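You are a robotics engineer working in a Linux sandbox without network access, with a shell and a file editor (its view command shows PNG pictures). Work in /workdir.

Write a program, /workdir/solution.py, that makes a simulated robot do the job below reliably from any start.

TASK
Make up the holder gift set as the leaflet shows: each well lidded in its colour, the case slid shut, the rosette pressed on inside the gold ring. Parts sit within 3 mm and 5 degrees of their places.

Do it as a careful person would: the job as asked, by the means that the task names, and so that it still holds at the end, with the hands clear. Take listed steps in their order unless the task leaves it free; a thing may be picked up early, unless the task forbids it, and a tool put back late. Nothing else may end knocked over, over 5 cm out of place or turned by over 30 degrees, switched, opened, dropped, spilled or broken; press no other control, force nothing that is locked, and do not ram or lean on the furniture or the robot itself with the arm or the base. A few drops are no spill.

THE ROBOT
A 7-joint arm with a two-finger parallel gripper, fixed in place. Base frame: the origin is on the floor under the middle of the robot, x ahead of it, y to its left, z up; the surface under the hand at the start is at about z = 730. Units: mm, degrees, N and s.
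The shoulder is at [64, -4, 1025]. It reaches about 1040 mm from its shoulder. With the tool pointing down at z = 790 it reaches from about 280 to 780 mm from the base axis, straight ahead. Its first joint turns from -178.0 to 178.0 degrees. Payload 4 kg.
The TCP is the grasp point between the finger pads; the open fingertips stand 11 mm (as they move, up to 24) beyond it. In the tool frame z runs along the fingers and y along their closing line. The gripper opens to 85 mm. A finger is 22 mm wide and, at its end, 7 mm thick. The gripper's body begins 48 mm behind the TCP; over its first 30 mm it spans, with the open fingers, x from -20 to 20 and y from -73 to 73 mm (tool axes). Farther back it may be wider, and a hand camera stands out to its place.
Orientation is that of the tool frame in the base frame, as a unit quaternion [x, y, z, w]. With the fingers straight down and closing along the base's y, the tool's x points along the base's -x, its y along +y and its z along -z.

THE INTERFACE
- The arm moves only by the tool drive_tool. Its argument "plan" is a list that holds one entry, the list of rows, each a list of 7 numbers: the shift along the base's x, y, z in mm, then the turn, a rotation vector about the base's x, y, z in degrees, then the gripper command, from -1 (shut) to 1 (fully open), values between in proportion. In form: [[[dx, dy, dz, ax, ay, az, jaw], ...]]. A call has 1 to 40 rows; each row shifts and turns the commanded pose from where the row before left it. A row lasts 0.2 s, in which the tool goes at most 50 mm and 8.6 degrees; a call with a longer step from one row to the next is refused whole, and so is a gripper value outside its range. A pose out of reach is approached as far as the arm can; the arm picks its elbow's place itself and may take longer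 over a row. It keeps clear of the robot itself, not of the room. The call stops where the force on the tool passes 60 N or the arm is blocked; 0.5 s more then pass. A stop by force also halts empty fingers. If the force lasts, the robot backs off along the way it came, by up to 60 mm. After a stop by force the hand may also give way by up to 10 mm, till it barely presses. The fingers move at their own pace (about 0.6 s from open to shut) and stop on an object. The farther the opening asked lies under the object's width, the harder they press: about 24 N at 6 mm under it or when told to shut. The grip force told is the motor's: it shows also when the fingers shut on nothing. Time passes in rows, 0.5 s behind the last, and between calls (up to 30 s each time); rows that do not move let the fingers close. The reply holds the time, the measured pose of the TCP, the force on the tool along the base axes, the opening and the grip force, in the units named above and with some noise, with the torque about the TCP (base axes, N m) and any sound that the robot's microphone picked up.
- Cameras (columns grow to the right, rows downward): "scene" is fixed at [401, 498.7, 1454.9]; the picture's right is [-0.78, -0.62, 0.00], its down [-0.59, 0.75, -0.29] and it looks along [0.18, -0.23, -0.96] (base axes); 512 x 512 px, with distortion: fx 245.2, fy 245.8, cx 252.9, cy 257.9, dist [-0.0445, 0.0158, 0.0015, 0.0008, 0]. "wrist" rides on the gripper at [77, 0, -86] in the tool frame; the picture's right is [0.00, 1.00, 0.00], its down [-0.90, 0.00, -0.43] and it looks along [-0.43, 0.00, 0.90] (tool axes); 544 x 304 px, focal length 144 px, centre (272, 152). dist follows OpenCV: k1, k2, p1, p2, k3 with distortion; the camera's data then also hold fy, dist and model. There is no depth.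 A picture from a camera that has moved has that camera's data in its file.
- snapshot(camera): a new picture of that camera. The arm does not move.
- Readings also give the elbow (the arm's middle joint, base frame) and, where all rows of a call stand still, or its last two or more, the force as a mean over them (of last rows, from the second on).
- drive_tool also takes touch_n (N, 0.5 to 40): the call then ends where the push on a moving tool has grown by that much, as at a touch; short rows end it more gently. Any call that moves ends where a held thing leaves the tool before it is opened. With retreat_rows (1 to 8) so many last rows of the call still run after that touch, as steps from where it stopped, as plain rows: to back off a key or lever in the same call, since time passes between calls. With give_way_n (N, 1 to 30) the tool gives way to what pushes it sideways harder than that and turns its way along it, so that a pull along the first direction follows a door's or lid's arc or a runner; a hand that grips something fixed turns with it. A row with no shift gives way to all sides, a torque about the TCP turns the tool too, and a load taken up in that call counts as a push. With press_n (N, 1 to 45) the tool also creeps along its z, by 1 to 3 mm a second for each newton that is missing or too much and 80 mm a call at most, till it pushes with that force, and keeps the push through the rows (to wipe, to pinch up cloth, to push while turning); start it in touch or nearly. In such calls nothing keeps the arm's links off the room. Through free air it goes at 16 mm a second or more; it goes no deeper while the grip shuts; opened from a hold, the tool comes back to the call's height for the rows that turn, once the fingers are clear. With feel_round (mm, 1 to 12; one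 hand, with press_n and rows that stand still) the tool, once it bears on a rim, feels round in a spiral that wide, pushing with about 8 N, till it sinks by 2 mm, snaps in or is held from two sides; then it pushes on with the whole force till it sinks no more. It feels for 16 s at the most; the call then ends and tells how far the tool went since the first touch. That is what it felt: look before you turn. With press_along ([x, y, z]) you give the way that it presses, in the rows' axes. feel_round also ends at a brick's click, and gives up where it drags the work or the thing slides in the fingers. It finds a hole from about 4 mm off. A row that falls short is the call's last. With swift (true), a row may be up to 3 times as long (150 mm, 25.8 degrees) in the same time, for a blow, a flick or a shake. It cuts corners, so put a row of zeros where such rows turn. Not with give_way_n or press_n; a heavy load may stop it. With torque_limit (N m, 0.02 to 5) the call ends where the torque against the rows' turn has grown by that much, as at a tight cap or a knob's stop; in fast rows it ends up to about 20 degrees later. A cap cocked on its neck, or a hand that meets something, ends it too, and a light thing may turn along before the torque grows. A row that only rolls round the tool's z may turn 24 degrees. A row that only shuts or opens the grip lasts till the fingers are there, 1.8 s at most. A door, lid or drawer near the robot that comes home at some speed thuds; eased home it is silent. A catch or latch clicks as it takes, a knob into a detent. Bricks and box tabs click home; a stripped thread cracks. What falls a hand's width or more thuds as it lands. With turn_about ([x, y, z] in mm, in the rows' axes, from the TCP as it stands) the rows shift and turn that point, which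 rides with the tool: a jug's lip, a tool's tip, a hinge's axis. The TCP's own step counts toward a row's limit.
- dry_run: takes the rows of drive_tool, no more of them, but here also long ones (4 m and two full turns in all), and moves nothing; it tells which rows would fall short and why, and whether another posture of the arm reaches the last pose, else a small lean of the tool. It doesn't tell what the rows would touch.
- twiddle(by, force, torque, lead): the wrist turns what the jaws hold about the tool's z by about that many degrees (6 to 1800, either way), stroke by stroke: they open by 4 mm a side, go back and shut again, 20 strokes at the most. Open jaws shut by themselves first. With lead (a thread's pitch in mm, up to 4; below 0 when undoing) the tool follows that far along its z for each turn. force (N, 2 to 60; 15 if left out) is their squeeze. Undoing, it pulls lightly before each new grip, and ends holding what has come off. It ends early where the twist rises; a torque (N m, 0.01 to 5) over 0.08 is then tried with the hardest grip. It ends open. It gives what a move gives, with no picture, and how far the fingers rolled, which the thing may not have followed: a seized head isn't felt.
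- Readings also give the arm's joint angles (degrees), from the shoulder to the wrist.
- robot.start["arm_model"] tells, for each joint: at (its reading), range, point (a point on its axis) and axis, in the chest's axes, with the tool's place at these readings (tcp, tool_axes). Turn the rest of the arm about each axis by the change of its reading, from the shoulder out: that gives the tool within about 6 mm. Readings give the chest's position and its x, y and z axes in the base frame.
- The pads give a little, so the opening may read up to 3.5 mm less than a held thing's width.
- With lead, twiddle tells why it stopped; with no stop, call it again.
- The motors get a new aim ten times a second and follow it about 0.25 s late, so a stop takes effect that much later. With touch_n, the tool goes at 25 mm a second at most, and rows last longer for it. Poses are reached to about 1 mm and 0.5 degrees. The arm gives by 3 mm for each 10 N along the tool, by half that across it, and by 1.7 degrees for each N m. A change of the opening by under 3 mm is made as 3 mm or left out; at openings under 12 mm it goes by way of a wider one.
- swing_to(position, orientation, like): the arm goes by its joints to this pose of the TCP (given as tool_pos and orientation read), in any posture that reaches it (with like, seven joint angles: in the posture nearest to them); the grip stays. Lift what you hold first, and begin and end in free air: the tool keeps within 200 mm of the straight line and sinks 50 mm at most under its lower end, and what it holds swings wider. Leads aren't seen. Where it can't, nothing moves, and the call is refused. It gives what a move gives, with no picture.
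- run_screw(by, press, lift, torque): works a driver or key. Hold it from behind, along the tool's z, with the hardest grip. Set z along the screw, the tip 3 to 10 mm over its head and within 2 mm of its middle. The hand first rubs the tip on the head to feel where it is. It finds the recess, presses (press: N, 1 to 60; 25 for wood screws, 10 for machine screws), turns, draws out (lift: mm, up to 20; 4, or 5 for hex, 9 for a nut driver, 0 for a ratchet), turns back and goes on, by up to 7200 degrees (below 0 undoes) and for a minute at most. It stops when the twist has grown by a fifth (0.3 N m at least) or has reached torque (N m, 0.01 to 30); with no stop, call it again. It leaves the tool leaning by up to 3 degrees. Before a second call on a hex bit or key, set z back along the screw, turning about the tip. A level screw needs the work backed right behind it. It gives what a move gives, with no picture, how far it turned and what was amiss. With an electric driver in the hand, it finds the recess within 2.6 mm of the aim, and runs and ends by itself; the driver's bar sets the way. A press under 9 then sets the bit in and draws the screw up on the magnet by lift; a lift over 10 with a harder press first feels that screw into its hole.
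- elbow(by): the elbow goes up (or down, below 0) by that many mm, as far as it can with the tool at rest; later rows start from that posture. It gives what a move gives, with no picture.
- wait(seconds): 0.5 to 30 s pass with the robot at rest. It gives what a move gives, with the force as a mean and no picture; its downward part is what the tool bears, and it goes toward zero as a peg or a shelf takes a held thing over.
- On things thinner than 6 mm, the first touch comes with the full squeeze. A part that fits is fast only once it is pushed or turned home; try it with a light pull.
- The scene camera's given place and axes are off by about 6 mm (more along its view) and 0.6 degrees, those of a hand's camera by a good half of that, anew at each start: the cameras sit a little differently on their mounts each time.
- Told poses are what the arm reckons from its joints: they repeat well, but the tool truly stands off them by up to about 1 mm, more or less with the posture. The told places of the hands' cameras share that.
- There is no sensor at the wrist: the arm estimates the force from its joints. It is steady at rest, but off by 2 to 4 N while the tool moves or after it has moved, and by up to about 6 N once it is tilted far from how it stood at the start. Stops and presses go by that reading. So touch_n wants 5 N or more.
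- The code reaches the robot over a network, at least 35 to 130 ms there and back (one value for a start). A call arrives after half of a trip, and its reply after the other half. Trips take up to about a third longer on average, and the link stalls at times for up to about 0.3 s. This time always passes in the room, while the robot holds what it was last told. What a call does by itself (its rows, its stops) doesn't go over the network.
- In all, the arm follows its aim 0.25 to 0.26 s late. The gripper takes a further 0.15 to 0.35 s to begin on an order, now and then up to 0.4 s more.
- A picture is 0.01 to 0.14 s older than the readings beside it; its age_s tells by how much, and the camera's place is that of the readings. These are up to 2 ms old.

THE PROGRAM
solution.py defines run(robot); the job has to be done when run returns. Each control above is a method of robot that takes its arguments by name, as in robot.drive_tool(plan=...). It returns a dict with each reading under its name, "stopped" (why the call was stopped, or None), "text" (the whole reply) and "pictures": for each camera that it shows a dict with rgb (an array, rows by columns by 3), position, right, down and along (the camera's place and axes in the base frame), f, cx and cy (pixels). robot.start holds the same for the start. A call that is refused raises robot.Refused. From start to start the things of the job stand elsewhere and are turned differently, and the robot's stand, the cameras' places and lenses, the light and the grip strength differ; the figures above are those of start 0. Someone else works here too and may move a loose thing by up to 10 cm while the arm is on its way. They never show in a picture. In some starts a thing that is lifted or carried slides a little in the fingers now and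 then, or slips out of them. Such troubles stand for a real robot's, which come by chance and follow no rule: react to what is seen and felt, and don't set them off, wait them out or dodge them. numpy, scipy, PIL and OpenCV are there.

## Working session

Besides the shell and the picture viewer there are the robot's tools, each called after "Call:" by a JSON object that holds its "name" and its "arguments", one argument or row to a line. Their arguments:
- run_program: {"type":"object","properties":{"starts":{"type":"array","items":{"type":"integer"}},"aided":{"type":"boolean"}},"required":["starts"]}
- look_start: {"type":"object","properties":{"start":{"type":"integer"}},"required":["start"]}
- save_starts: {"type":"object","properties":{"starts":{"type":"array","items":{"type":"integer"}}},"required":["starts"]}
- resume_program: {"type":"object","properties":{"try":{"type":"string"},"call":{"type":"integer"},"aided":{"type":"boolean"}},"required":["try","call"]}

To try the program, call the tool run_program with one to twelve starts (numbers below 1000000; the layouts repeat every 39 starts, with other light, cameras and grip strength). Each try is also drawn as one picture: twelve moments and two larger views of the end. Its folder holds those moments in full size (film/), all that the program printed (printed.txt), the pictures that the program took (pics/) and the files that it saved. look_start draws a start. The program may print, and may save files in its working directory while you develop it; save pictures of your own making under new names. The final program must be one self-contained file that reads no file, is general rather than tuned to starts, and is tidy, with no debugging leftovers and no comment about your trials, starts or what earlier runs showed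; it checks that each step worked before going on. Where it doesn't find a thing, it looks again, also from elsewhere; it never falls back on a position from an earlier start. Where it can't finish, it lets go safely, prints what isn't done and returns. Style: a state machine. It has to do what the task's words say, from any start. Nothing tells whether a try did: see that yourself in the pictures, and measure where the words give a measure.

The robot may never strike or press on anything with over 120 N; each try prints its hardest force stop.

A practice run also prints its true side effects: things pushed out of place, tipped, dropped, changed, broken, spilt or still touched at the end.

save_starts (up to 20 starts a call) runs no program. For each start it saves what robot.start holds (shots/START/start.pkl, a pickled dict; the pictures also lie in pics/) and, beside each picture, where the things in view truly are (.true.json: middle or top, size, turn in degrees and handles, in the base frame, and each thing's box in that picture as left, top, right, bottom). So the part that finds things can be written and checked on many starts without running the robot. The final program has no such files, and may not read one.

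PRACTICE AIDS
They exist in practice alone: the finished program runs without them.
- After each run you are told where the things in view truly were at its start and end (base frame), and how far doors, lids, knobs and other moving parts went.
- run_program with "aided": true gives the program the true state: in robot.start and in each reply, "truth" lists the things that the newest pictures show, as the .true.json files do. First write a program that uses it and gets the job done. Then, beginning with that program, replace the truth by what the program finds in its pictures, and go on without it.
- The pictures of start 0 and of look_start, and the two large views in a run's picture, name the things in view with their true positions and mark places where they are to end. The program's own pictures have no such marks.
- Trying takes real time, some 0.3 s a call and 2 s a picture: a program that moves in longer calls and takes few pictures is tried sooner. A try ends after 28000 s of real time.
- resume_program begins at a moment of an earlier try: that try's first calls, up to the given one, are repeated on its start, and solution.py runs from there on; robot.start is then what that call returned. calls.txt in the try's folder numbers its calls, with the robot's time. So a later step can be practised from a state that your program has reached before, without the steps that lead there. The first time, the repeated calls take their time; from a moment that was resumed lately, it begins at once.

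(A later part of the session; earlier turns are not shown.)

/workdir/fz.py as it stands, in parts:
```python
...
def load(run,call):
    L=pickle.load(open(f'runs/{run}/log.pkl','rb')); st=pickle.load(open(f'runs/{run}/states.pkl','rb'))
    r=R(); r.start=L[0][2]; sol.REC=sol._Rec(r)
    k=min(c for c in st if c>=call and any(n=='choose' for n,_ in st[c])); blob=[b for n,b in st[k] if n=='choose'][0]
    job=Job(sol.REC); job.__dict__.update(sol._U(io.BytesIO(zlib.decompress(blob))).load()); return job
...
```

View /workdir/m.png

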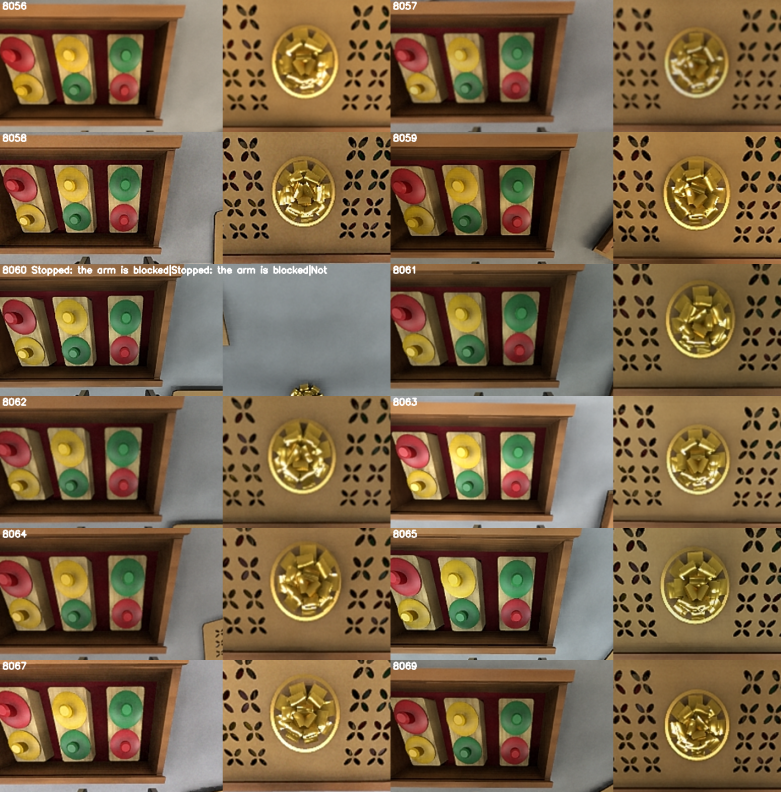

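Call:
{"name": "run_program", "arguments": {
  "starts": [9019,9020,9023,9027,9030,9032,9035,9042,9044,9045,9046,9047]
}}

```text
start 9019: the program ran to its end; ended at 513 s after 296 calls; force stops 0; side effects: none; picture: runs/116_start9019/film.png
truly, at the start (base frame, mm): waxed holder block middle [189.0, 427.0, 746.0], turned -16.0 degrees; waxed holder block middle [337.0, 531.0, 746.0], turned -118.0 degrees; waxed holder block middle [443.0, 260.0, 746.0], turned 122.0 degrees; knobbed lid middle [325.0, 274.0, 743.0], turned 149.0 degrees; knobbed lid middle [820.0, 153.0, 743.0], turned 64.0 degrees; knobbed lid middle [697.0, 145.0, 743.0], turned -131.0 degrees; knobbed lid middle [463.0, 525.0, 743.0], turned -172.0 degrees; knobbed lid middle [489.0, 149.0, 743.0], turned -46.0 degrees; knobbed lid middle [576.0, 133.0, 743.0], turned -165.0 degrees; sliding fretwork lid middle [645.0, -42.0, 752.0], turned 129.0 degrees; stick-on rosette middle [348.0, 368.0, 740.0], turned -146.0 degrees; wooden collar middle [136.0, 519.0, 754.0], turned -49.0 degrees; narrow ribbon reel middle [95.0, 560.0, 763.0], turned 130.0 degrees; presentation case middle [561.0, 320.0, 766.0], turned -45.0 degrees; narrow ribbon reel middle [54.0, 601.0, 763.0], turned 130.0 degrees
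truly, at the end (base frame, mm): waxed holder block middle [512.0, 371.0, 752.0], turned -135.0 degrees; waxed holder block middle [608.0, 272.0, 752.0], turned 45.0 degrees; knobbed lid middle [593.0, 257.0, 775.0], turned 133.0 degrees; knobbed lid middle [497.0, 356.0, 775.0], turned 94.0 degrees; knobbed lid middle [624.0, 286.0, 775.0], turned -117.0 degrees; knobbed lid middle [527.0, 385.0, 775.0], turned -135.0 degrees; sliding fretwork lid middle [563.0, 318.0, 802.0], turned -45.0 degrees; stick-on rosette middle [559.0, 322.0, 806.0], turned 46.0 degrees; presentation case middle [560.0, 321.0, 766.0], turned -45.0 degrees; leaflet middle [713.0, 479.0, 863.0], turned -46.0 degrees

start 9020: the program ran to its end; ended at 678 s after 390 calls; force stops 0; side effects: none; picture: runs/116_start9020/film.png
truly, at the start (base frame, mm): waxed holder block middle [287.0, 379.0, 746.0], turned 173.0 degrees; waxed holder block middle [482.0, 472.0, 746.0], turned 141.0 degrees; waxed holder block middle [426.0, 184.0, 746.0], turned 48.0 degrees; knobbed lid middle [354.0, 288.0, 743.0], turned 61.0 degrees; knobbed lid middle [615.0, 55.0, 743.0], turned -82.0 degrees; knobbed lid middle [568.0, 0.0, 743.0], turned -146.0 degrees; knobbed lid middle [546.0, 186.0, 743.0], turned -43.0 degrees; knobbed lid middle [511.0, 105.0, 743.0], turned -30.0 degrees; knobbed lid middle [479.0, 369.0, 743.0], turned 69.0 degrees; sliding fretwork lid middle [807.0, -57.0, 747.0], turned -12.0 degrees; stick-on rosette middle [418.0, 429.0, 740.0], turned 100.0 degrees
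truly, at the end (base frame, mm): waxed holder block middle [580.0, 298.0, 752.0], turned -135.0 degrees; waxed holder block middle [680.0, 199.0, 752.0], turned 45.0 degrees; knobbed lid middle [596.0, 312.0, 775.0], turned 46.0 degrees; knobbed lid middle [565.0, 283.0, 775.0], turned -43.0 degrees; knobbed lid middle [695.0, 213.0, 775.0], turned -43.0 degrees; knobbed lid middle [664.0, 184.0, 774.0], turned 56.0 degrees; sliding fretwork lid middle [634.0, 247.0, 802.0], turned -45.0 degrees; stick-on rosette middle [630.0, 250.0, 806.0], turned 92.0 degrees; presentation case middle [630.0, 250.0, 766.0], turned -45.0 degrees; leaflet middle [797.0, 432.0, 863.0], turned -39.0 degrees

start 9023: the program ran to its end; ended at 597 s after 340 calls; force stops 0; side effects: none; picture: runs/116_start9023/film.png
truly, at the start (base frame, mm): waxed holder block middle [446.0, 601.0, 746.0], turned -110.0 degrees; waxed holder block middle [311.0, 519.0, 746.0], turned 69.0 degrees; waxed holder block middle [423.0, 283.0, 746.0], turned 17.0 degrees; knobbed lid middle [446.0, 178.0, 743.0], turned 140.0 degrees; knobbed lid middle [497.0, 137.0, 743.0], turned -51.0 degrees; knobbed lid middle [554.0, 103.0, 743.0], turned 142.0 degrees; knobbed lid middle [480.0, 480.0, 743.0], turned 84.0 degrees; knobbed lid middle [812.0, 136.0, 743.0], turned 55.0 degrees; knobbed lid middle [553.0, 238.0, 743.0], turned 169.0 degrees; sliding fretwork lid middle [718.0, -3.0, 752.0], turned -45.0 degrees; stick-on rosette middle [282.0, 413.0, 740.0], turned -132.0 degrees; narrow ribbon reel middle [165.0, 560.0, 763.0], turned 130.0 degrees; wooden collar middle [206.0, 519.0, 754.0], turned -49.0 degrees; narrow ribbon reel middle [124.0, 601.0, 763.0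], turned 130.0 degrees; narrow ribbon reel middle [83.0, 642.0, 763.0], turned 130.0 degrees; stop peg middle [14.0, 676.0, 758.0], turned -45.0 degrees
truly, at the end (base frame, mm): waxed holder block middle [681.0, 272.0, 752.0], turned -135.0 degrees; waxed holder block middle [583.0, 371.0, 752.0], turned 45.0 degrees; knobbed lid middle [667.0, 256.0, 775.0], turned 135.0 degrees; knobbed lid middle [697.0, 287.0, 775.0], turned 157.0 degrees; knobbed lid middle [569.0, 356.0, 775.0], turned 69.0 degrees; knobbed lid middle [599.0, 386.0, 774.0], turned 169.0 degrees; sliding fretwork lid middle [634.0, 318.0, 802.0], turned -45.0 degrees; stick-on rosette middle [630.0, 322.0, 806.0], turned -125.0 degrees; presentation case middle [631.0, 322.0, 766.0], turned -45.0 degrees; leaflet middle [823.0, 522.0, 863.0], turned -53.0 degrees

start 9027: the program ran to its end; ended at 317 s after 131 calls; force stops 0; side effects: none; picture: runs/116_start9027/film.png
truly, at the start (base frame, mm): waxed holder block middle [590.0, 610.0, 746.0], turned -29.0 degrees; waxed holder block middle [425.0, 537.0, 746.0], turned 76.0 degrees; waxed holder block middle [392.0, 255.0, 746.0], turned -35.0 degrees; knobbed lid middle [489.0, 168.0, 743.0], turned -40.0 degrees; knobbed lid middle [351.0, 346.0, 743.0], turned -73.0 degrees; knobbed lid middle [561.0, 63.0, 743.0], turned -36.0 degrees; knobbed lid middle [500.0, 459.0, 743.0], turned -70.0 degrees; knobbed lid middle [589.0, 208.0, 743.0], turned -25.0 degrees; knobbed lid middle [618.0, 118.0, 743.0], turned 106.0 degrees; sliding fretwork lid middle [757.0, 55.0, 747.0], turned 64.0 degrees; stick-on rosette middle [342.0, 581.0, 740.0], turned -25.0 degrees; presentation case middle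 [631.0, 320.0, 766.0], turned -45.0 degrees
truly, at the end (base frame, mm): waxed holder block middle [660.0, 714.0, 746.0], turned -47.0 degrees; waxed holder block middle [583.0, 369.0, 752.0], turned 45.0 degrees; waxed holder block middle [631.0, 321.0, 752.0], turned 45.0 degrees; knobbed lid middle [489.0, 168.0, 743.0], turned -40.0 degrees; knobbed lid middle [351.0, 346.0, 743.0], turned -73.0 degrees; knobbed lid middle [561.0, 63.0, 743.0], turned -36.0 degrees; knobbed lid middle [500.0, 459.0, 743.0], turned -70.0 degrees; knobbed lid middle [589.0, 208.0, 743.0], turned -25.0 degrees; knobbed lid middle [618.0, 118.0, 743.0], turned 106.0 degrees; sliding fretwork lid middle [757.0, 55.0, 747.0], turned 64.0 degrees; stick-on rosette middle [342.0, 581.0, 740.0], turned -25.0 degrees; presentation case middle [631.0, 320.0, 766.0], turned -45.0 degrees; leaflet middle [822.0, 407.0, 863.0], turned -49.0 degrees
Stopped: no block is to be seen
Not done: block in pocket 3
Not done: red lid on the far well of block 1
Not done: yellow lid on the far well of block 2
Not done: green lid on the far well of block 3
Not done: yellow lid on the near well of block 1
Not done: green lid on the near well of block 2
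Not done: red lid on the near well of block 3
Not done: case slid shut
Not done: rosette pressed on

start 9030: the program ran to its end; ended at 553 s after 311 calls; force stops 0; side effects: none; picture: runs/116_start9030/film.png
truly, at the start (base frame, mm): waxed holder block middle [202.0, 366.0, 746.0], turned 115.0 degrees; waxed holder block middle [280.0, 281.0, 746.0], turned 72.0 degrees; waxed holder block middle [399.0, 204.0, 746.0], turned 51.0 degrees; knobbed lid middle [389.0, 83.0, 743.0], turned 112.0 degrees; knobbed lid middle [667.0, 99.0, 743.0], turned 12.0 degrees; knobbed lid middle [500.0, 0.0, 743.0], turned -53.0 degrees; knobbed lid middle [422.0, 387.0, 743.0], turned -120.0 degrees; knobbed lid middle [498.0, 128.0, 743.0], turned 116.0 degrees; knobbed lid middle [549.0, 77.0, 743.0], turned -39.0 degrees; sliding fretwork lid middle [700.0, -155.0, 751.0], turned -35.0 degrees; stick-on rosette middle [348.0, 419.0, 740.0], turned 14.0 degrees; presentation case middle [561.0, 250.0, 766.0], turned -45.0 degrees; leaflet middle [727.0, 436.0, 863.0], turned -53.0 degrees
truly, at the end (base frame, mm): waxed holder block middle [610.0, 202.0, 752.0], turned 45.0 degrees; waxed holder block middle [512.0, 300.0, 752.0], turned 45.0 degrees; knobbed lid middle [528.0, 315.0, 775.0], turned 128.0 degrees; knobbed lid middle [497.0, 284.0, 775.0], turned 26.0 degrees; knobbed lid middle [626.0, 218.0, 775.0], turned 115.0 degrees; knobbed lid middle [596.0, 187.0, 775.0], turned -25.0 degrees; sliding fretwork lid middle [564.0, 248.0, 802.0], turned -45.0 degrees; stick-on rosette middle [562.0, 251.0, 806.0], turned -169.0 degrees; presentation case middle [560.0, 250.0, 766.0], turned -45.0 degrees; leaflet middle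 [727.0, 436.0, 863.0], turned -53.0 degrees

start 9032: the program ran to its end; ended at 594 s after 345 calls; force stops 0; side effects: none; picture: runs/116_start9032/film.png
truly, at the start (base frame, mm): waxed holder block middle [448.0, 540.0, 746.0], turned -129.0 degrees; waxed holder block middle [338.0, 424.0, 746.0], turned 81.0 degrees; waxed holder block middle [399.0, 345.0, 746.0], turned 42.0 degrees; knobbed lid middle [337.0, 283.0, 743.0], turned -45.0 degrees; knobbed lid middle [528.0, 132.0, 743.0], turned -41.0 degrees; knobbed lid middle [583.0, 191.0, 743.0], turned -111.0 degrees; knobbed lid middle [278.0, 488.0, 743.0], turned -124.0 degrees; knobbed lid middle [478.0, 258.0, 743.0], turned 167.0 degrees; knobbed lid middle [744.0, 224.0, 743.0], turned -127.0 degrees; sliding fretwork lid middle [666.0, 4.0, 752.0], turned -45.0 degrees; stick-on rosette middle [396.0, 618.0, 740.0], turned 33.0 degrees
truly, at the end (base frame, mm): waxed holder block middle [611.0, 343.0, 752.0], turned -135.0 degrees; waxed holder block middle [513.0, 442.0, 752.0], turned 45.0 degrees; knobbed lid middle [529.0, 457.0, 775.0], turned -45.0 degrees; knobbed lid middle [497.0, 427.0, 775.0], turned -11.0 degrees; knobbed lid middle [627.0, 359.0, 774.0], turned 168.0 degrees; knobbed lid middle [596.0, 328.0, 775.0], turned -114.0 degrees; sliding fretwork lid middle [566.0, 389.0, 802.0], turned -45.0 degrees; stick-on rosette middle [561.0, 391.0, 806.0], turned -127.0 degrees; presentation case middle [561.0, 392.0, 766.0], turned -45.0 degrees; leaflet middle [815.0, 457.0, 863.0], turned -32.0 degrees

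start 9035: the program ran to its end; ended at 646 s after 353 calls; force stops 0; side effects: none; picture: runs/116_start9035/film.png
truly, at the start (base frame, mm): waxed holder block middle [460.0, 591.0, 746.0], turned 90.0 degrees; waxed holder block middle [298.0, 287.0, 746.0], turned 48.0 degrees; waxed holder block middle [397.0, 235.0, 746.0], turned 116.0 degrees; knobbed lid middle [355.0, 171.0, 743.0], turned 42.0 degrees; knobbed lid middle [553.0, 126.0, 743.0], turned -37.0 degrees; knobbed lid middle [481.0, 102.0, 743.0], turned -73.0 degrees; knobbed lid middle [258.0, 408.0, 743.0], turned 24.0 degrees; knobbed lid middle [716.0, 180.0, 743.0], turned 64.0 degrees; knobbed lid middle [524.0, 216.0, 743.0], turned -45.0 degrees; sliding fretwork lid middle [648.0, -3.0, 752.0], turned -45.0 degrees; stick-on rosette middle [406.0, 425.0, 740.0], turned -26.0 degrees; presentation case middle [561.0, 320.0, 766.0], turned -45.0 degrees
truly, at the end (base frame, mm): waxed holder block middle [609.0, 271.0, 752.0], turned 45.0 degrees; waxed holder block middle [561.0, 321.0, 752.0], turned 45.0 degrees; waxed holder block middle [510.0, 370.0, 752.0], turned 45.0 degrees; knobbed lid middle [525.0, 385.0, 774.0], turned 56.0 degrees; knobbed lid middle [495.0, 354.0, 775.0], turned 9.0 degrees; knobbed lid middle [626.0, 287.0, 775.0], turned 79.0 degrees; knobbed lid middle [593.0, 255.0, 775.0], turned -52.0 degrees; sliding fretwork lid middle [563.0, 317.0, 802.0], turned -45.0 degrees; stick-on rosette middle [558.0, 322.0, 806.0], turned 132.0 degrees; presentation case middle [560.0, 321.0, 766.0], turned -45.0 degrees; leaflet middle [766.0, 423.0, 863.0], turned -40.0 degrees

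start 9042: the program ran to its end; ended at 602 s after 339 calls; force stops 0; side effects: none; picture: runs/116_start9042/film.png
truly, at the start (base frame, mm): waxed holder block middle [274.0, 266.0, 746.0], turned -139.0 degrees; waxed holder block middle [321.0, 473.0, 746.0], turned 33.0 degrees; waxed holder block middle [408.0, 162.0, 746.0], turned 47.0 degrees; knobbed lid middle [422.0, 49.0, 743.0], turned 139.0 degrees; knobbed lid middle [618.0, 22.0, 743.0], turned -51.0 degrees; knobbed lid middle [527.0, -4.0, 743.0], turned -39.0 degrees; knobbed lid middle [503.0, 149.0, 743.0], turned 17.0 degrees; knobbed lid middle [395.0, 343.0, 743.0], turned -146.0 degrees; knobbed lid middle [526.0, 79.0, 743.0], turned 41.0 degrees; sliding fretwork lid middle [713.0, -131.0, 752.0], turned -31.0 degrees; stick-on rosette middle [512.0, 394.0, 740.0], turned -111.0 degrees; wooden collar middle [171.0, 413.0, 754.0], turned -49.0 degrees; narrow ribbon reel middle [130.0, 454.0, 763.0], turned 130.0 degrees; narrow ribbon reel middle [89.0, 495.0, 763.0], turned 130.0 degrees; narrow ribbon reel middle [48.0, 536.0, 763.0], turned 130.0 degrees; stop peg middle [-21.0, 570.0, 758.0], turned -45.0 degrees
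truly, at the end (base frame, mm): waxed holder block middle [545.0, 263.0, 752.0], turned -135.0 degrees; waxed holder block middle [644.0, 164.0, 752.0], turned 45.0 degrees; waxed holder block middle [595.0, 214.0, 752.0], turned 44.0 degrees; knobbed lid middle [628.0, 149.0, 775.0], turned 138.0 degrees; knobbed lid middle [660.0, 179.0, 775.0], turned -22.0 degrees; knobbed lid middle [530.0, 247.0, 775.0], turned 32.0 degrees; knobbed lid middle [561.0, 277.0, 775.0], turned 57.0 degrees; sliding fretwork lid middle [597.0, 211.0, 802.0], turned -45.0 degrees; stick-on rosette middle [594.0, 213.0, 806.0], turned -124.0 degrees; presentation case middle [595.0, 214.0, 766.0], turned -45.0 degrees; leaflet middle [732.0, 438.0, 863.0], turned -57.0 degrees

start 9044: the program ran to its end; ended at 638 s after 361 calls; force stops 0; side effects: none; picture: runs/116_start9044/film.png
truly, at the start (base frame, mm): waxed holder block middle [291.0, 400.0, 746.0], turned 18.0 degrees; waxed holder block middle [507.0, 386.0, 746.0], turned 49.0 degrees; waxed holder block middle [428.0, 247.0, 746.0], turned -136.0 degrees; knobbed lid middle [468.0, 182.0, 743.0], turned -22.0 degrees; knobbed lid middle [542.0, 120.0, 743.0], turned -25.0 degrees; knobbed lid middle [595.0, 38.0, 743.0], turned -30.0 degrees; knobbed lid middle [555.0, 230.0, 743.0], turned -124.0 degrees; knobbed lid middle [629.0, 169.0, 743.0], turned -44.0 degrees; knobbed lid middle [643.0, 99.0, 743.0], turned -51.0 degrees; sliding fretwork lid middle [818.0, -34.0, 751.0], turned -5.0 degrees; stick-on rosette middle [531.0, 535.0, 740.0], turned -35.0 degrees; wooden collar middle [242.0, 484.0, 754.0], turned -49.0 degrees; narrow ribbon reel middle [201.0, 525.0, 763.0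], turned 130.0 degrees; presentation case middle [667.0, 285.0, 766.0], turned -45.0 degrees; narrow ribbon reel middle [160.0, 566.0, 763.0], turned 130.0 degrees
truly, at the end (base frame, mm): waxed holder block middle [665.0, 284.0, 752.0], turned 45.0 degrees; waxed holder block middle [715.0, 236.0, 752.0], turned 45.0 degrees; waxed holder block middle [617.0, 334.0, 752.0], turned -135.0 degrees; knobbed lid middle [700.0, 220.0, 775.0], turned -23.0 degrees; knobbed lid middle [602.0, 318.0, 775.0], turned -120.0 degrees; knobbed lid middle [731.0, 250.0, 775.0], turned -44.0 degrees; knobbed lid middle [633.0, 349.0, 775.0], turned -35.0 degrees; sliding fretwork lid middle [669.0, 282.0, 802.0], turned -45.0 degrees; stick-on rosette middle [665.0, 284.0, 806.0], turned -49.0 degrees; presentation case middle [666.0, 285.0, 766.0], turned -45.0 degrees; leaflet middle [804.0, 494.0, 863.0], turned -38.0 degrees

start 9045: the program ran to its end; ended at 638 s after 360 calls; force stops 0; side effects: none; picture: runs/116_start9045/film.png
truly, at the start (base frame, mm): waxed holder block middle [261.0, 503.0, 746.0], turned 146.0 degrees; waxed holder block middle [471.0, 506.0, 746.0], turned 119.0 degrees; waxed holder block middle [414.0, 346.0, 746.0], turned 87.0 degrees; knobbed lid middle [353.0, 461.0, 743.0], turned 167.0 degrees; knobbed lid middle [708.0, -33.0, 743.0], turned 53.0 degrees; knobbed lid middle [480.0, 217.0, 743.0], turned -29.0 degrees; knobbed lid middle [594.0, 227.0, 743.0], turned -5.0 degrees; knobbed lid middle [298.0, 397.0, 743.0], turned 144.0 degrees; knobbed lid middle [537.0, 294.0, 743.0], turned 173.0 degrees; sliding fretwork lid middle [780.0, 137.0, 747.0], turned -40.0 degrees; stick-on rosette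 middle [582.0, 683.0, 740.0], turned 78.0 degrees; presentation case middle [631.0, 391.0, 766.0], turned -45.0 degrees
truly, at the end (base frame, mm): waxed holder block middle [582.0, 441.0, 752.0], turned 45.0 degrees; waxed holder block middle [682.0, 342.0, 752.0], turned 45.0 degrees; knobbed lid middle [667.0, 327.0, 775.0], turned 136.0 degrees; knobbed lid middle [566.0, 425.0, 775.0], turned 10.0 degrees; knobbed lid middle [697.0, 358.0, 775.0], turned 113.0 degrees; knobbed lid middle [598.0, 457.0, 775.0], turned -172.0 degrees; sliding fretwork lid middle [634.0, 389.0, 802.0], turned -45.0 degrees; stick-on rosette middle [631.0, 392.0, 806.0], turned 87.0 degrees; presentation case middle [631.0, 392.0, 766.0], turned -45.0 degrees; leaflet middle [891.0, 471.0, 863.0], turned -54.0 degrees

start 9046: the program ran to its end; ended at 539 s after 302 calls; force stops 0; side effects: none; picture: runs/116_start9046/film.png
truly, at the start (base frame, mm): waxed holder block middle [477.0, 591.0, 746.0], turned 48.0 degrees; waxed holder block middle [298.0, 465.0, 746.0], turned 79.0 degrees; waxed holder block middle [411.0, 331.0, 746.0], turned 138.0 degrees; knobbed lid middle [320.0, 319.0, 743.0], turned -54.0 degrees; knobbed lid middle [484.0, 152.0, 743.0], turned -48.0 degrees; knobbed lid middle [587.0, 150.0, 743.0], turned -60.0 degrees; knobbed lid middle [474.0, 265.0, 743.0], turned -31.0 degrees; knobbed lid middle [675.0, 185.0, 743.0], turned 77.0 degrees; knobbed lid middle [531.0, 220.0, 743.0], turned -79.0 degrees; sliding fretwork lid middle [794.0, 10.0, 749.0], turned 152.0 degrees; stick-on rosette middle [431.0, 501.0, 740.0], turned -17.0 degrees; wooden collar middle [171.0, 554.0, 754.0], turned -49.0 degrees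; narrow ribbon reel middle [130.0, 595.0, 763.0], turned 130.0 degrees; narrow ribbon reel middle [89.0, 636.0, 763.0], turned 130.0 degrees; narrow ribbon reel middle [48.0, 677.0, 763.0], turned 130.0 degrees; stop peg middle [-21.0, 711.0, 758.0], turned -45.0 degrees
truly, at the end (base frame, mm): waxed holder block middle [594.0, 356.0, 752.0], turned 45.0 degrees; waxed holder block middle [545.0, 405.0, 752.0], turned 45.0 degrees; waxed holder block middle [644.0, 307.0, 752.0], turned -135.0 degrees; knobbed lid middle [629.0, 293.0, 775.0], turned -70.0 degrees; knobbed lid middle [530.0, 389.0, 775.0], turned -18.0 degrees; knobbed lid middle [660.0, 322.0, 775.0], turned -46.0 degrees; knobbed lid middle [561.0, 420.0, 775.0], turned -64.0 degrees; sliding fretwork lid middle [599.0, 353.0, 802.0], turned -45.0 degrees; stick-on rosette middle [594.0, 357.0, 806.0], turned 179.0 degrees; presentation case middle [595.0, 356.0, 766.0], turned -45.0 degrees; leaflet middle [857.0, 399.0, 863.0], turned -45.0 degrees

start 9047: the program ran to its end; ended at 557 s after 309 calls; force stops 0; side effects: none; picture: runs/116_start9047/film.png
truly, at the start (base frame, mm): waxed holder block middle [179.0, 330.0, 746.0], turned 106.0 degrees; waxed holder block middle [274.0, 465.0, 746.0], turned 159.0 degrees; waxed holder block middle [354.0, 193.0, 746.0], turned 42.0 degrees; knobbed lid middle [454.0, 3.0, 743.0], turned 36.0 degrees; knobbed lid middle [772.0, 52.0, 743.0], turned 163.0 degrees; knobbed lid middle [485.0, 75.0, 743.0], turned 82.0 degrees; knobbed lid middle [422.0, 110.0, 743.0], turned -140.0 degrees; knobbed lid middle [528.0, 131.0, 743.0], turned -59.0 degrees; knobbed lid middle [710.0, 93.0, 743.0], turned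 142.0 degrees; sliding fretwork lid middle [664.0, -107.0, 752.0], turned -25.0 degrees; stick-on rosette middle [397.0, 435.0, 740.0], turned 175.0 degrees; wooden collar middle [136.0, 448.0, 754.0], turned -49.0 degrees; narrow ribbon reel middle [95.0, 489.0, 763.0], turned 130.0 degrees; narrow ribbon reel middle [54.0, 530.0, 763.0], turned 130.0 degrees; presentation case middle [561.0, 250.0, 766.0], turned -45.0 degrees
truly, at the end (base frame, mm): waxed holder block middle [611.0, 201.0, 752.0], turned -135.0 degrees; waxed holder block middle [511.0, 299.0, 752.0], turned 45.0 degrees; knobbed lid middle [526.0, 314.0, 775.0], turned 66.0 degrees; knobbed lid middle [497.0, 283.0, 775.0], turned -167.0 degrees; knobbed lid middle [626.0, 215.0, 775.0], turned 81.0 degrees; knobbed lid middle [595.0, 185.0, 775.0], turned 157.0 degrees; sliding fretwork lid middle [563.0, 247.0, 802.0], turned -45.0 degrees; stick-on rosette middle [559.0, 250.0, 806.0], turned 173.0 degrees; presentation case middle [560.0, 250.0, 766.0], turned -45.0 degrees; leaflet middle [713.0, 437.0, 863.0], turned -56.0 degrees
```

```bash
cd /workdir; awk '$1>=45' runs/116_start9027/calls.txt | awk '{printf "%s:%d:%s ", $1,$2,substr($4,1,2)}'; python3 - <<'E'
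import glob,cv2,json,numpy as np
fs=sorted(glob.glob('runs/116_start9027/pics/*_wrist.png'))
print(len(fs))
for f in fs[12:]:
    m=json.load(open(f[:-3]+'json')); print(f.split('/')[-1][:3],np.round(m['position']).astype(int),np.round(m['along'],2),end=' | ')
E
```

```text
45:94:sn 46:100:dr 47:103:dr 48:107:dr 49:109:dr 50:110:dr 51:118:dr 52:118:sn 53:121:dr 54:121:sn 55:124:dr 56:124:sn 57:135:dr 58:135:sn 59:138:dr 60:138:sn 61:142:dr 62:143:sn 63:144:dr 64:146:dr 65:148:dr 66:150:dr 67:150:sn 68:155:dr 69:155:sn 70:156:dr 71:157:dr 72:160:dr 73:162:dr 74:164:dr 75:165:dr 76:165:sn 77:167:dr 78:168:sn 79:170:dr 80:170:sn 81:173:dr 82:173:sn 83:177:dr 84:177:sn 85:180:dr 86:180:sn 87:185:dr 88:185:sn 89:190:dr 90:190:sn 91:195:dr 92:195:sn 93:198:dr 94:198:sn 95:204:dr 96:204:sn 97:210:dr 98:210:sn 99:215:dr 100:215:sn 101:218:dr 102:218:sn 103:220:dr 104:231:sw 105:234:dr 106:234:sn 107:236:dr 108:236:sn 109:238:dr 110:238:sn 111:260:dr 112:260:sn 113:263:dr 114:263:sn 115:265:dr 116:265:sn 117:267:dr 118:267:sn 119:269:dr 120:269:sn 121:289:dr 122:289:sn 123:292:dr 124:292:sn 125:294:dr 126:294:sn 127:296:dr 128:296:sn 129:298:dr 130:298:sn 131:317:dr 52
043 [566 411 945] [-0.3 -0.3 -0.9] | 045 [624 354 944] [-0.31 -0.3  -0.9 ] | 048 [629 519 916] [-0.23  0.48 -0.85] | 055 [628 519 916] [-0.23  0.48 -0.85] | 058 [636 694 960] [ 0.13  0.13 -0.98] | 068 [ 752   44 1100] [-0.02 -0.02 -1.  ] | 070 [ 552  242 1100] [-0.02 -0.02 -1.  ] | 072 [ 354  439 1100] [-0.02 -0.02 -1.  ] | 075 [ 354  440 1020] [-0.06 -0.07 -1.  ] | 077 [ 383  285 1020] [-0.07 -0.07 -1.  ] | 080 [455 210 931] [-0.35  0.24 -0.9 ] | 086 [455 210 886] [-0.35  0.25 -0.9 ] | 088 [684 373 886] [-0.3  -0.29 -0.91] | 096 [616 361 945] [-0.3  -0.31 -0.9 ] | 098 [673 306 944] [-0.31 -0.31 -0.9 ] | 101 [ 553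  243 1019] [-0.07 -0.07 -1.  ] | 103 [ 666  356 1020] [-0.07 -0.07 -1.  ] | 105 [ 574   94 1020] [-0.07 -0.07 -1.  ] | 108 [ 815  192 1019] [-0.07 -0.07 -1.  ] | 110 [ 383  285 1019] [-0.07 -0.07 -1.  ] | 112 [ 752   45 1019] [-0.07 -0.07 -1.  ] | 115 [ 504  503 1020] [-0.07 -0.07 -1.  ] | 117 [ 356  439 1020] [-0.07 -0.07 -1.  ] | 119 [ 874   -5 1019] [ 0.08  0.08 -0.99] | 122 [ 306  560 1021] [-0.07 -0.07 -1.  ] | 124 [512 200 966] [ 0.12  0.11 -0.99] | 126 [482 312 966] [-0.19 -0.19 -0.96] | 131 [609 297 965] [-0.3 -0.3 -0.9] | 133 [624 171 966] [-0.19 -0.19 -0.96] | 135 [553 242 965] [-0.13 -0.13 -0.98] | 138 [334 375 965] [ 0.12  0.12 -0.99] | 140 [305 488 965] [-0.19 -0.19 -0.96] | 142 [432 475 965] [-0.3  -0.31 -0.9 ] | 144 [447 348 965] [-0.19 -0.19 -0.96] | 146 [376 418 965] [-0.13 -0.13 -0.98] | 149 [689  24 964] [ 0.12  0.12 -0.99] | 151 [659 136 965] [-0.19 -0.19 -0.96] | 153 [786 121 965] [-0.3  -0.3  -0.91] | 155 [801  -5 965] [-0.18 -0.19 -0.96] | 157 [730  66 965] [-0.13 -0.13 -0.98] | 
```

View /workdir/runs/116_start9027/film.png

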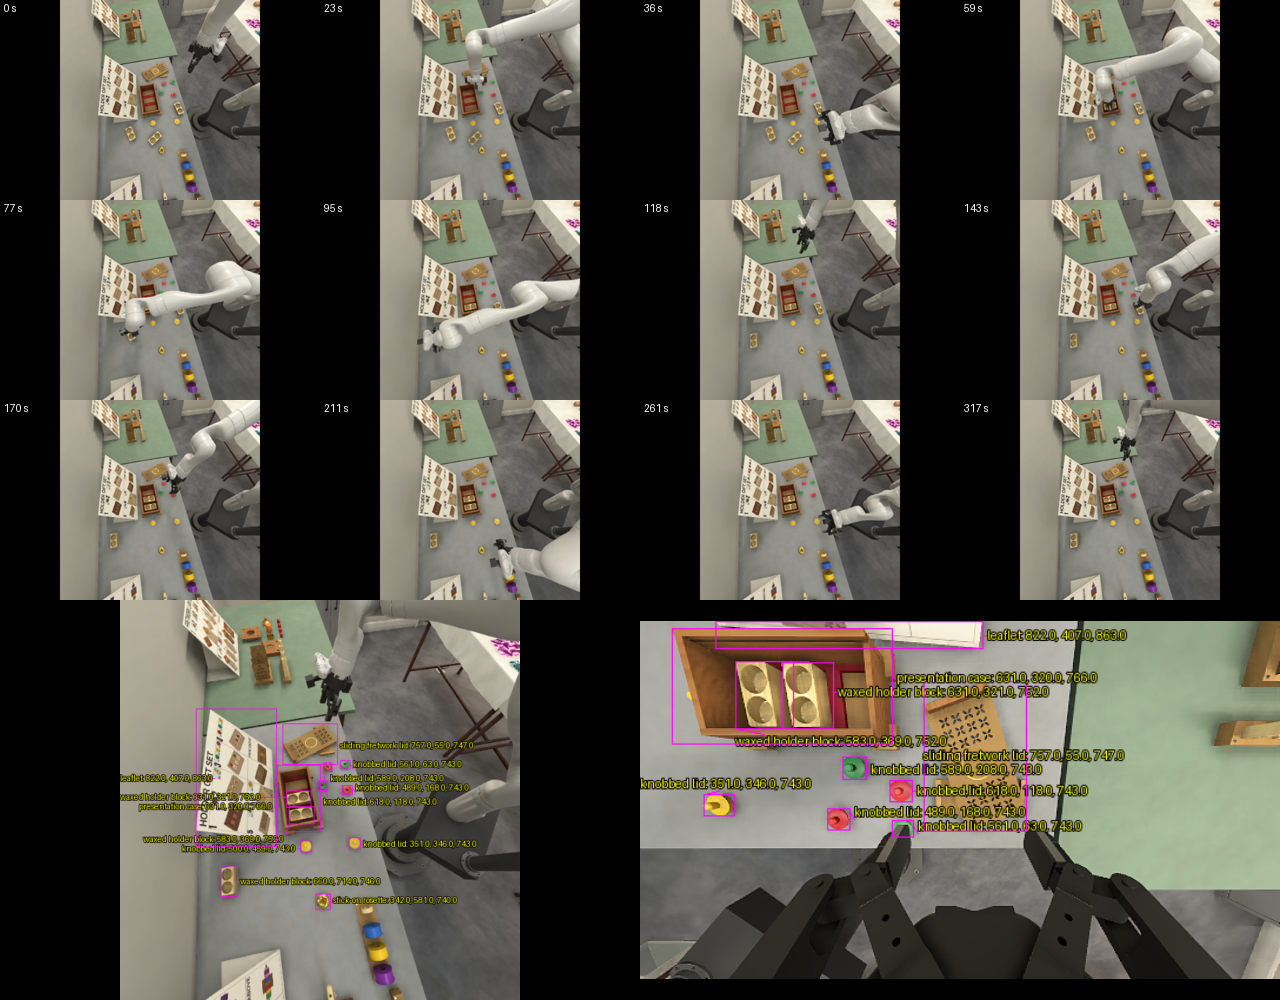

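```bash
cd /workdir && python3 - <<'E'
import cv2,numpy as np
ts=[]
for n in ('048','055','058','072','115','122'):
    a=cv2.imread(f'runs/116_start9027/pics/{n}_wrist.png'); cv2.putText(a,n,(4,16),0,0.6,(0,0,255),2); ts.append(a)
cv2.imwrite('m.png',np.vstack([np.hstack(ts[i:i+2]) for i in range(0,6,2)]))
E
awk '$1>=32 && $1<=52' runs/116_start9027/calls.txt | awk '{printf "%s:%.1f:%s ", $1,$2,substr($4,1,2)}'; echo; sed -n '/    def survey/,/states: blocks and lids/p' src/h_job.py | grep -v "# DEV"
```

```text
32:69.8:dr 33:69.9:sn 34:72.0:dr 35:72.1:sn 36:77.0:dr 37:77.1:sn 38:78.9:dr 39:81.2:dr 40:83.4:dr 41:85.4:dr 42:87.4:dr 43:87.5:sn 44:94.6:dr 45:94.7:sn 46:100.7:dr 47:103.1:dr 48:107.5:dr 49:109.0:dr 50:110.8:dr 51:118.2:dr 52:118.3:sn 
    def survey(self):
        self.arm.set_jaws(FULL_OPENING)
        views = [self.look_from(x, y, 370, 24) for x, y in LOOKOUTS[:3]]
        self.bench.chart(views)
        for view in views:
            self.bench.update(view, view.camera.p, 330, self.wanted())
        return self.choose

    def choose(self):
        step = next((step for step in self.steps if not step.result), None)
        if step is None:
            return self.finish
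        fresh, self.step = step is not self.step, step
        if fresh and step.kind is COVER:
            return self.review
        step.attempt()
        self.handle = HANDLES[step.kind]
        things = [thing for thing in self.bench.loose if thing.kind is step.kind]
        if not things:
            return self.hunt
        if step.kind is ROSETTE:
            self.target = max(things, key=lambda thing: thing.score)
            return self.herd
        self.target = min(things, key=lambda thing: self.plan(thing)[0])
        return self.approach

    def hunt(self):
        """Look for the missing part from one spot after another, the nearest first."""
        here = self.bench.frame.inverse()(self.arm.pose.p)
        self.arm.set_jaws(FULL_OPENING)
        for x, y in sorted(LOOKOUTS, key=lambda spot: gap(here[:2], np.array(spot))):
            view = self.look_from(x, y, 290, 20)
            if any(thing.kind is self.step.kind for thing in self.bench.update(view, view.camera.p, 280, [self.step.kind])):
                return self.choose
        for spot in self.mishaps[::-1] + [self.bench.frame((x, -110, 0)) for x in (0, -250, 250)] if self.step.kind in SKINS else ():
            if self.find_stray(spot):
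                return self.rescue
        raise GiveUp(f"no {self.step.kind.name} is to be seen")

    def recover(self):
        """The part has slipped out: see where it has come to lie."""
        lost = self.arm.pose @ self.hold.inverse()
        self.let_go()
        self.arm.set_jaws(FULL_OPENING)
        view = self.look_at(lost.p, 260)
        self.bench.update(view, lost.p, 200, self.wanted())
        if self.step.kind in SKINS:
            self.mishaps.append(lost.p)
            return self.inspect if gap(lost.p, self.place_of(self.step).p) < 25 else self.examine
        return self.check_top if self.bench.bulk[0].distance(table_at(lost.p).p[None])[0] < 130 else self.choose

    # ---- states: taking a part

    def sight_target(self, view):
        """Find the target and its neighbours again.  Gives how far the target has moved."""
        kind, old = self.step.kind, self.target
        found = [thing for thing in self.bench.update(view, old.pose.p, 130, self.wanted() - {COVER} | {kind}) if thing.kind is kind]
        if not found:
            self.bench.forget(old)
            self.mishaps.append(old.pose.p)
            return np.inf
        seen = self.target = min(found, key=lambda thing: gap(thing.pose.p, old.pose.p))
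        if kind is BLOCK and abs(wrap(seen.pose.yaw - old.pose.yaw)) > 90:
            seen.pose = seen.turned(180).pose
        turned = 0 if kind is ROSETTE else abs(wrap(seen.pose.yaw - old.pose.yaw))
        return max(gap(seen.pose.p, old.pose.p), 1.5 * turned)

    def approach(self):
        kind = self.step.kind
        cost, self.hold = self.plan(self.target)
        if self.hold is None:
            return self.haul
        self.arm.set_jaws(self.handle.gape)
        self.travel(within_reach(self.target.pose @ self.hold @ Pose(Z * -70)))
        moved = self.sight_target(self.look())
        if moved == np.inf and kind in SKINS:
            return self.examine
        if moved > 10 or access(self.target.pose @ self.hold, self.handle, self.solids(self.target)) == np.inf:
            return self.choose
        return self.grasp

    def haul(self):
        """Push a part that is out of reach or hemmed in to a better spot."""
        self.arm.set_jaws(60)
        if self.sight_target(self.look_at(self.target.pose.p, 230)) > 10:
            return self.choose
        self.hold = plan_take(self.target, self.solids(self.target), handle=WEB)[1] if self.step.kind is BLOCK else None
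        if self.hold:
            return self.lift_out
        hands = plan_haul(self.target, self.bench, self.solids(self.target), self.blocked)
        if hands is None:
            raise GiveUp(f"the {self.step.kind.name} lies where the fingers can't get at it")
        if not self.shove(*hands):
            self.blocked.append((hands[1].p - hands[0].p) / gap(hands[1].p, hands[0].p))
        self.bench.forget(self.target)
        return self.survey

    def lift_out(self):
        """Take a hemmed-in block by its web, to put it down on the open table."""
        self.handle = WEB
        self.arm.set_jaws(WEB.gape)
        self.travel(within_reach(self.target.pose @ self.hold @ Pose(Z * -70)))
        if not self.take(32):
            return self.choose
        self.rise(25)
        self.target = self.held(self.look(1))
        return self.rest

    def take(self, clear):
        """Go in to the hold, feeling the way over the last `clear` mm, and shut the jaws.  Draws back if they miss."""
        arm, handle = self.arm, self.handle
        hand = self.target.pose @ self.hold
        self.go(within_reach(hand @ Pose(Z * -clear)), step=20)
        arm.move(hand, step=5, touch_n=9)
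        miss = np.linalg.norm(arm.pose.p - hand.p)
        if miss < 5:
            self.hold = self.target.pose.inverse() @ arm.pose
            arm.grip(0)
            if -3.5 < arm.opening - handle.width < 7:
                self.bench.forget(self.target)
                self.laden = True
                return True
            arm.grip(handle.gape)
        self.go(within_reach(hand @ Pose(Z * -70)), step=15)
        return False

    def grasp(self):
        if self.take(32):
            return self.carry
        self.sight_target(self.look())
        return self.choose

    def carry(self):
        kind = self.step.kind
        if kind is COVER:
            self.draw_cover()
        else:
            self.rise(25)
        part = self.held(self.look(1))
        _, self.goal = plan_put(kind, self.hold, self.goals(), self.solids())
        if self.goal is None or leans(self.hold):
            self.target = part
            return self.rest
        if kind is COVER:
            self.ferry(self.goal @ Pose(X * 25))
            return self.insert
        self.travel(within_reach(self.goal.shifted(Z * 20) @ self.hold))
        return self.seat

    def rest(self):
        """Put the part down on the table, to take it again in a way that suits its place."""
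        kind, solids, goals = self.step.kind, self.solids(), self.goals()
        later = sorted(((cost + plan_put(kind, hold, goals, solids)[0], hold) for cost, hold in HANDLES[kind].holds
                        if not leans(hold)), key=lambda option: option[0])[:4]
        _, pose = plan_rest(self.target, self.hold, later, self.bench, solids)
        if pose is None:
            raise GiveUp(f"there is no room to take the {kind.name} anew")
        if kind is COVER:
            self.ferry(pose.shifted(Z * 20))
        else:
            self.travel(within_reach(pose.shifted(Z * 20) @ self.hold))
        self.held(self.look(1))
        self.go(pose.shifted(Z * 10) @ self.hold, step=8, spin=3)
        self.lower(16)
        self.let_go()
        self.bench.loose.append(Thing(kind, pose))
        return self.choose

    # ---- states: blocks and lids
```

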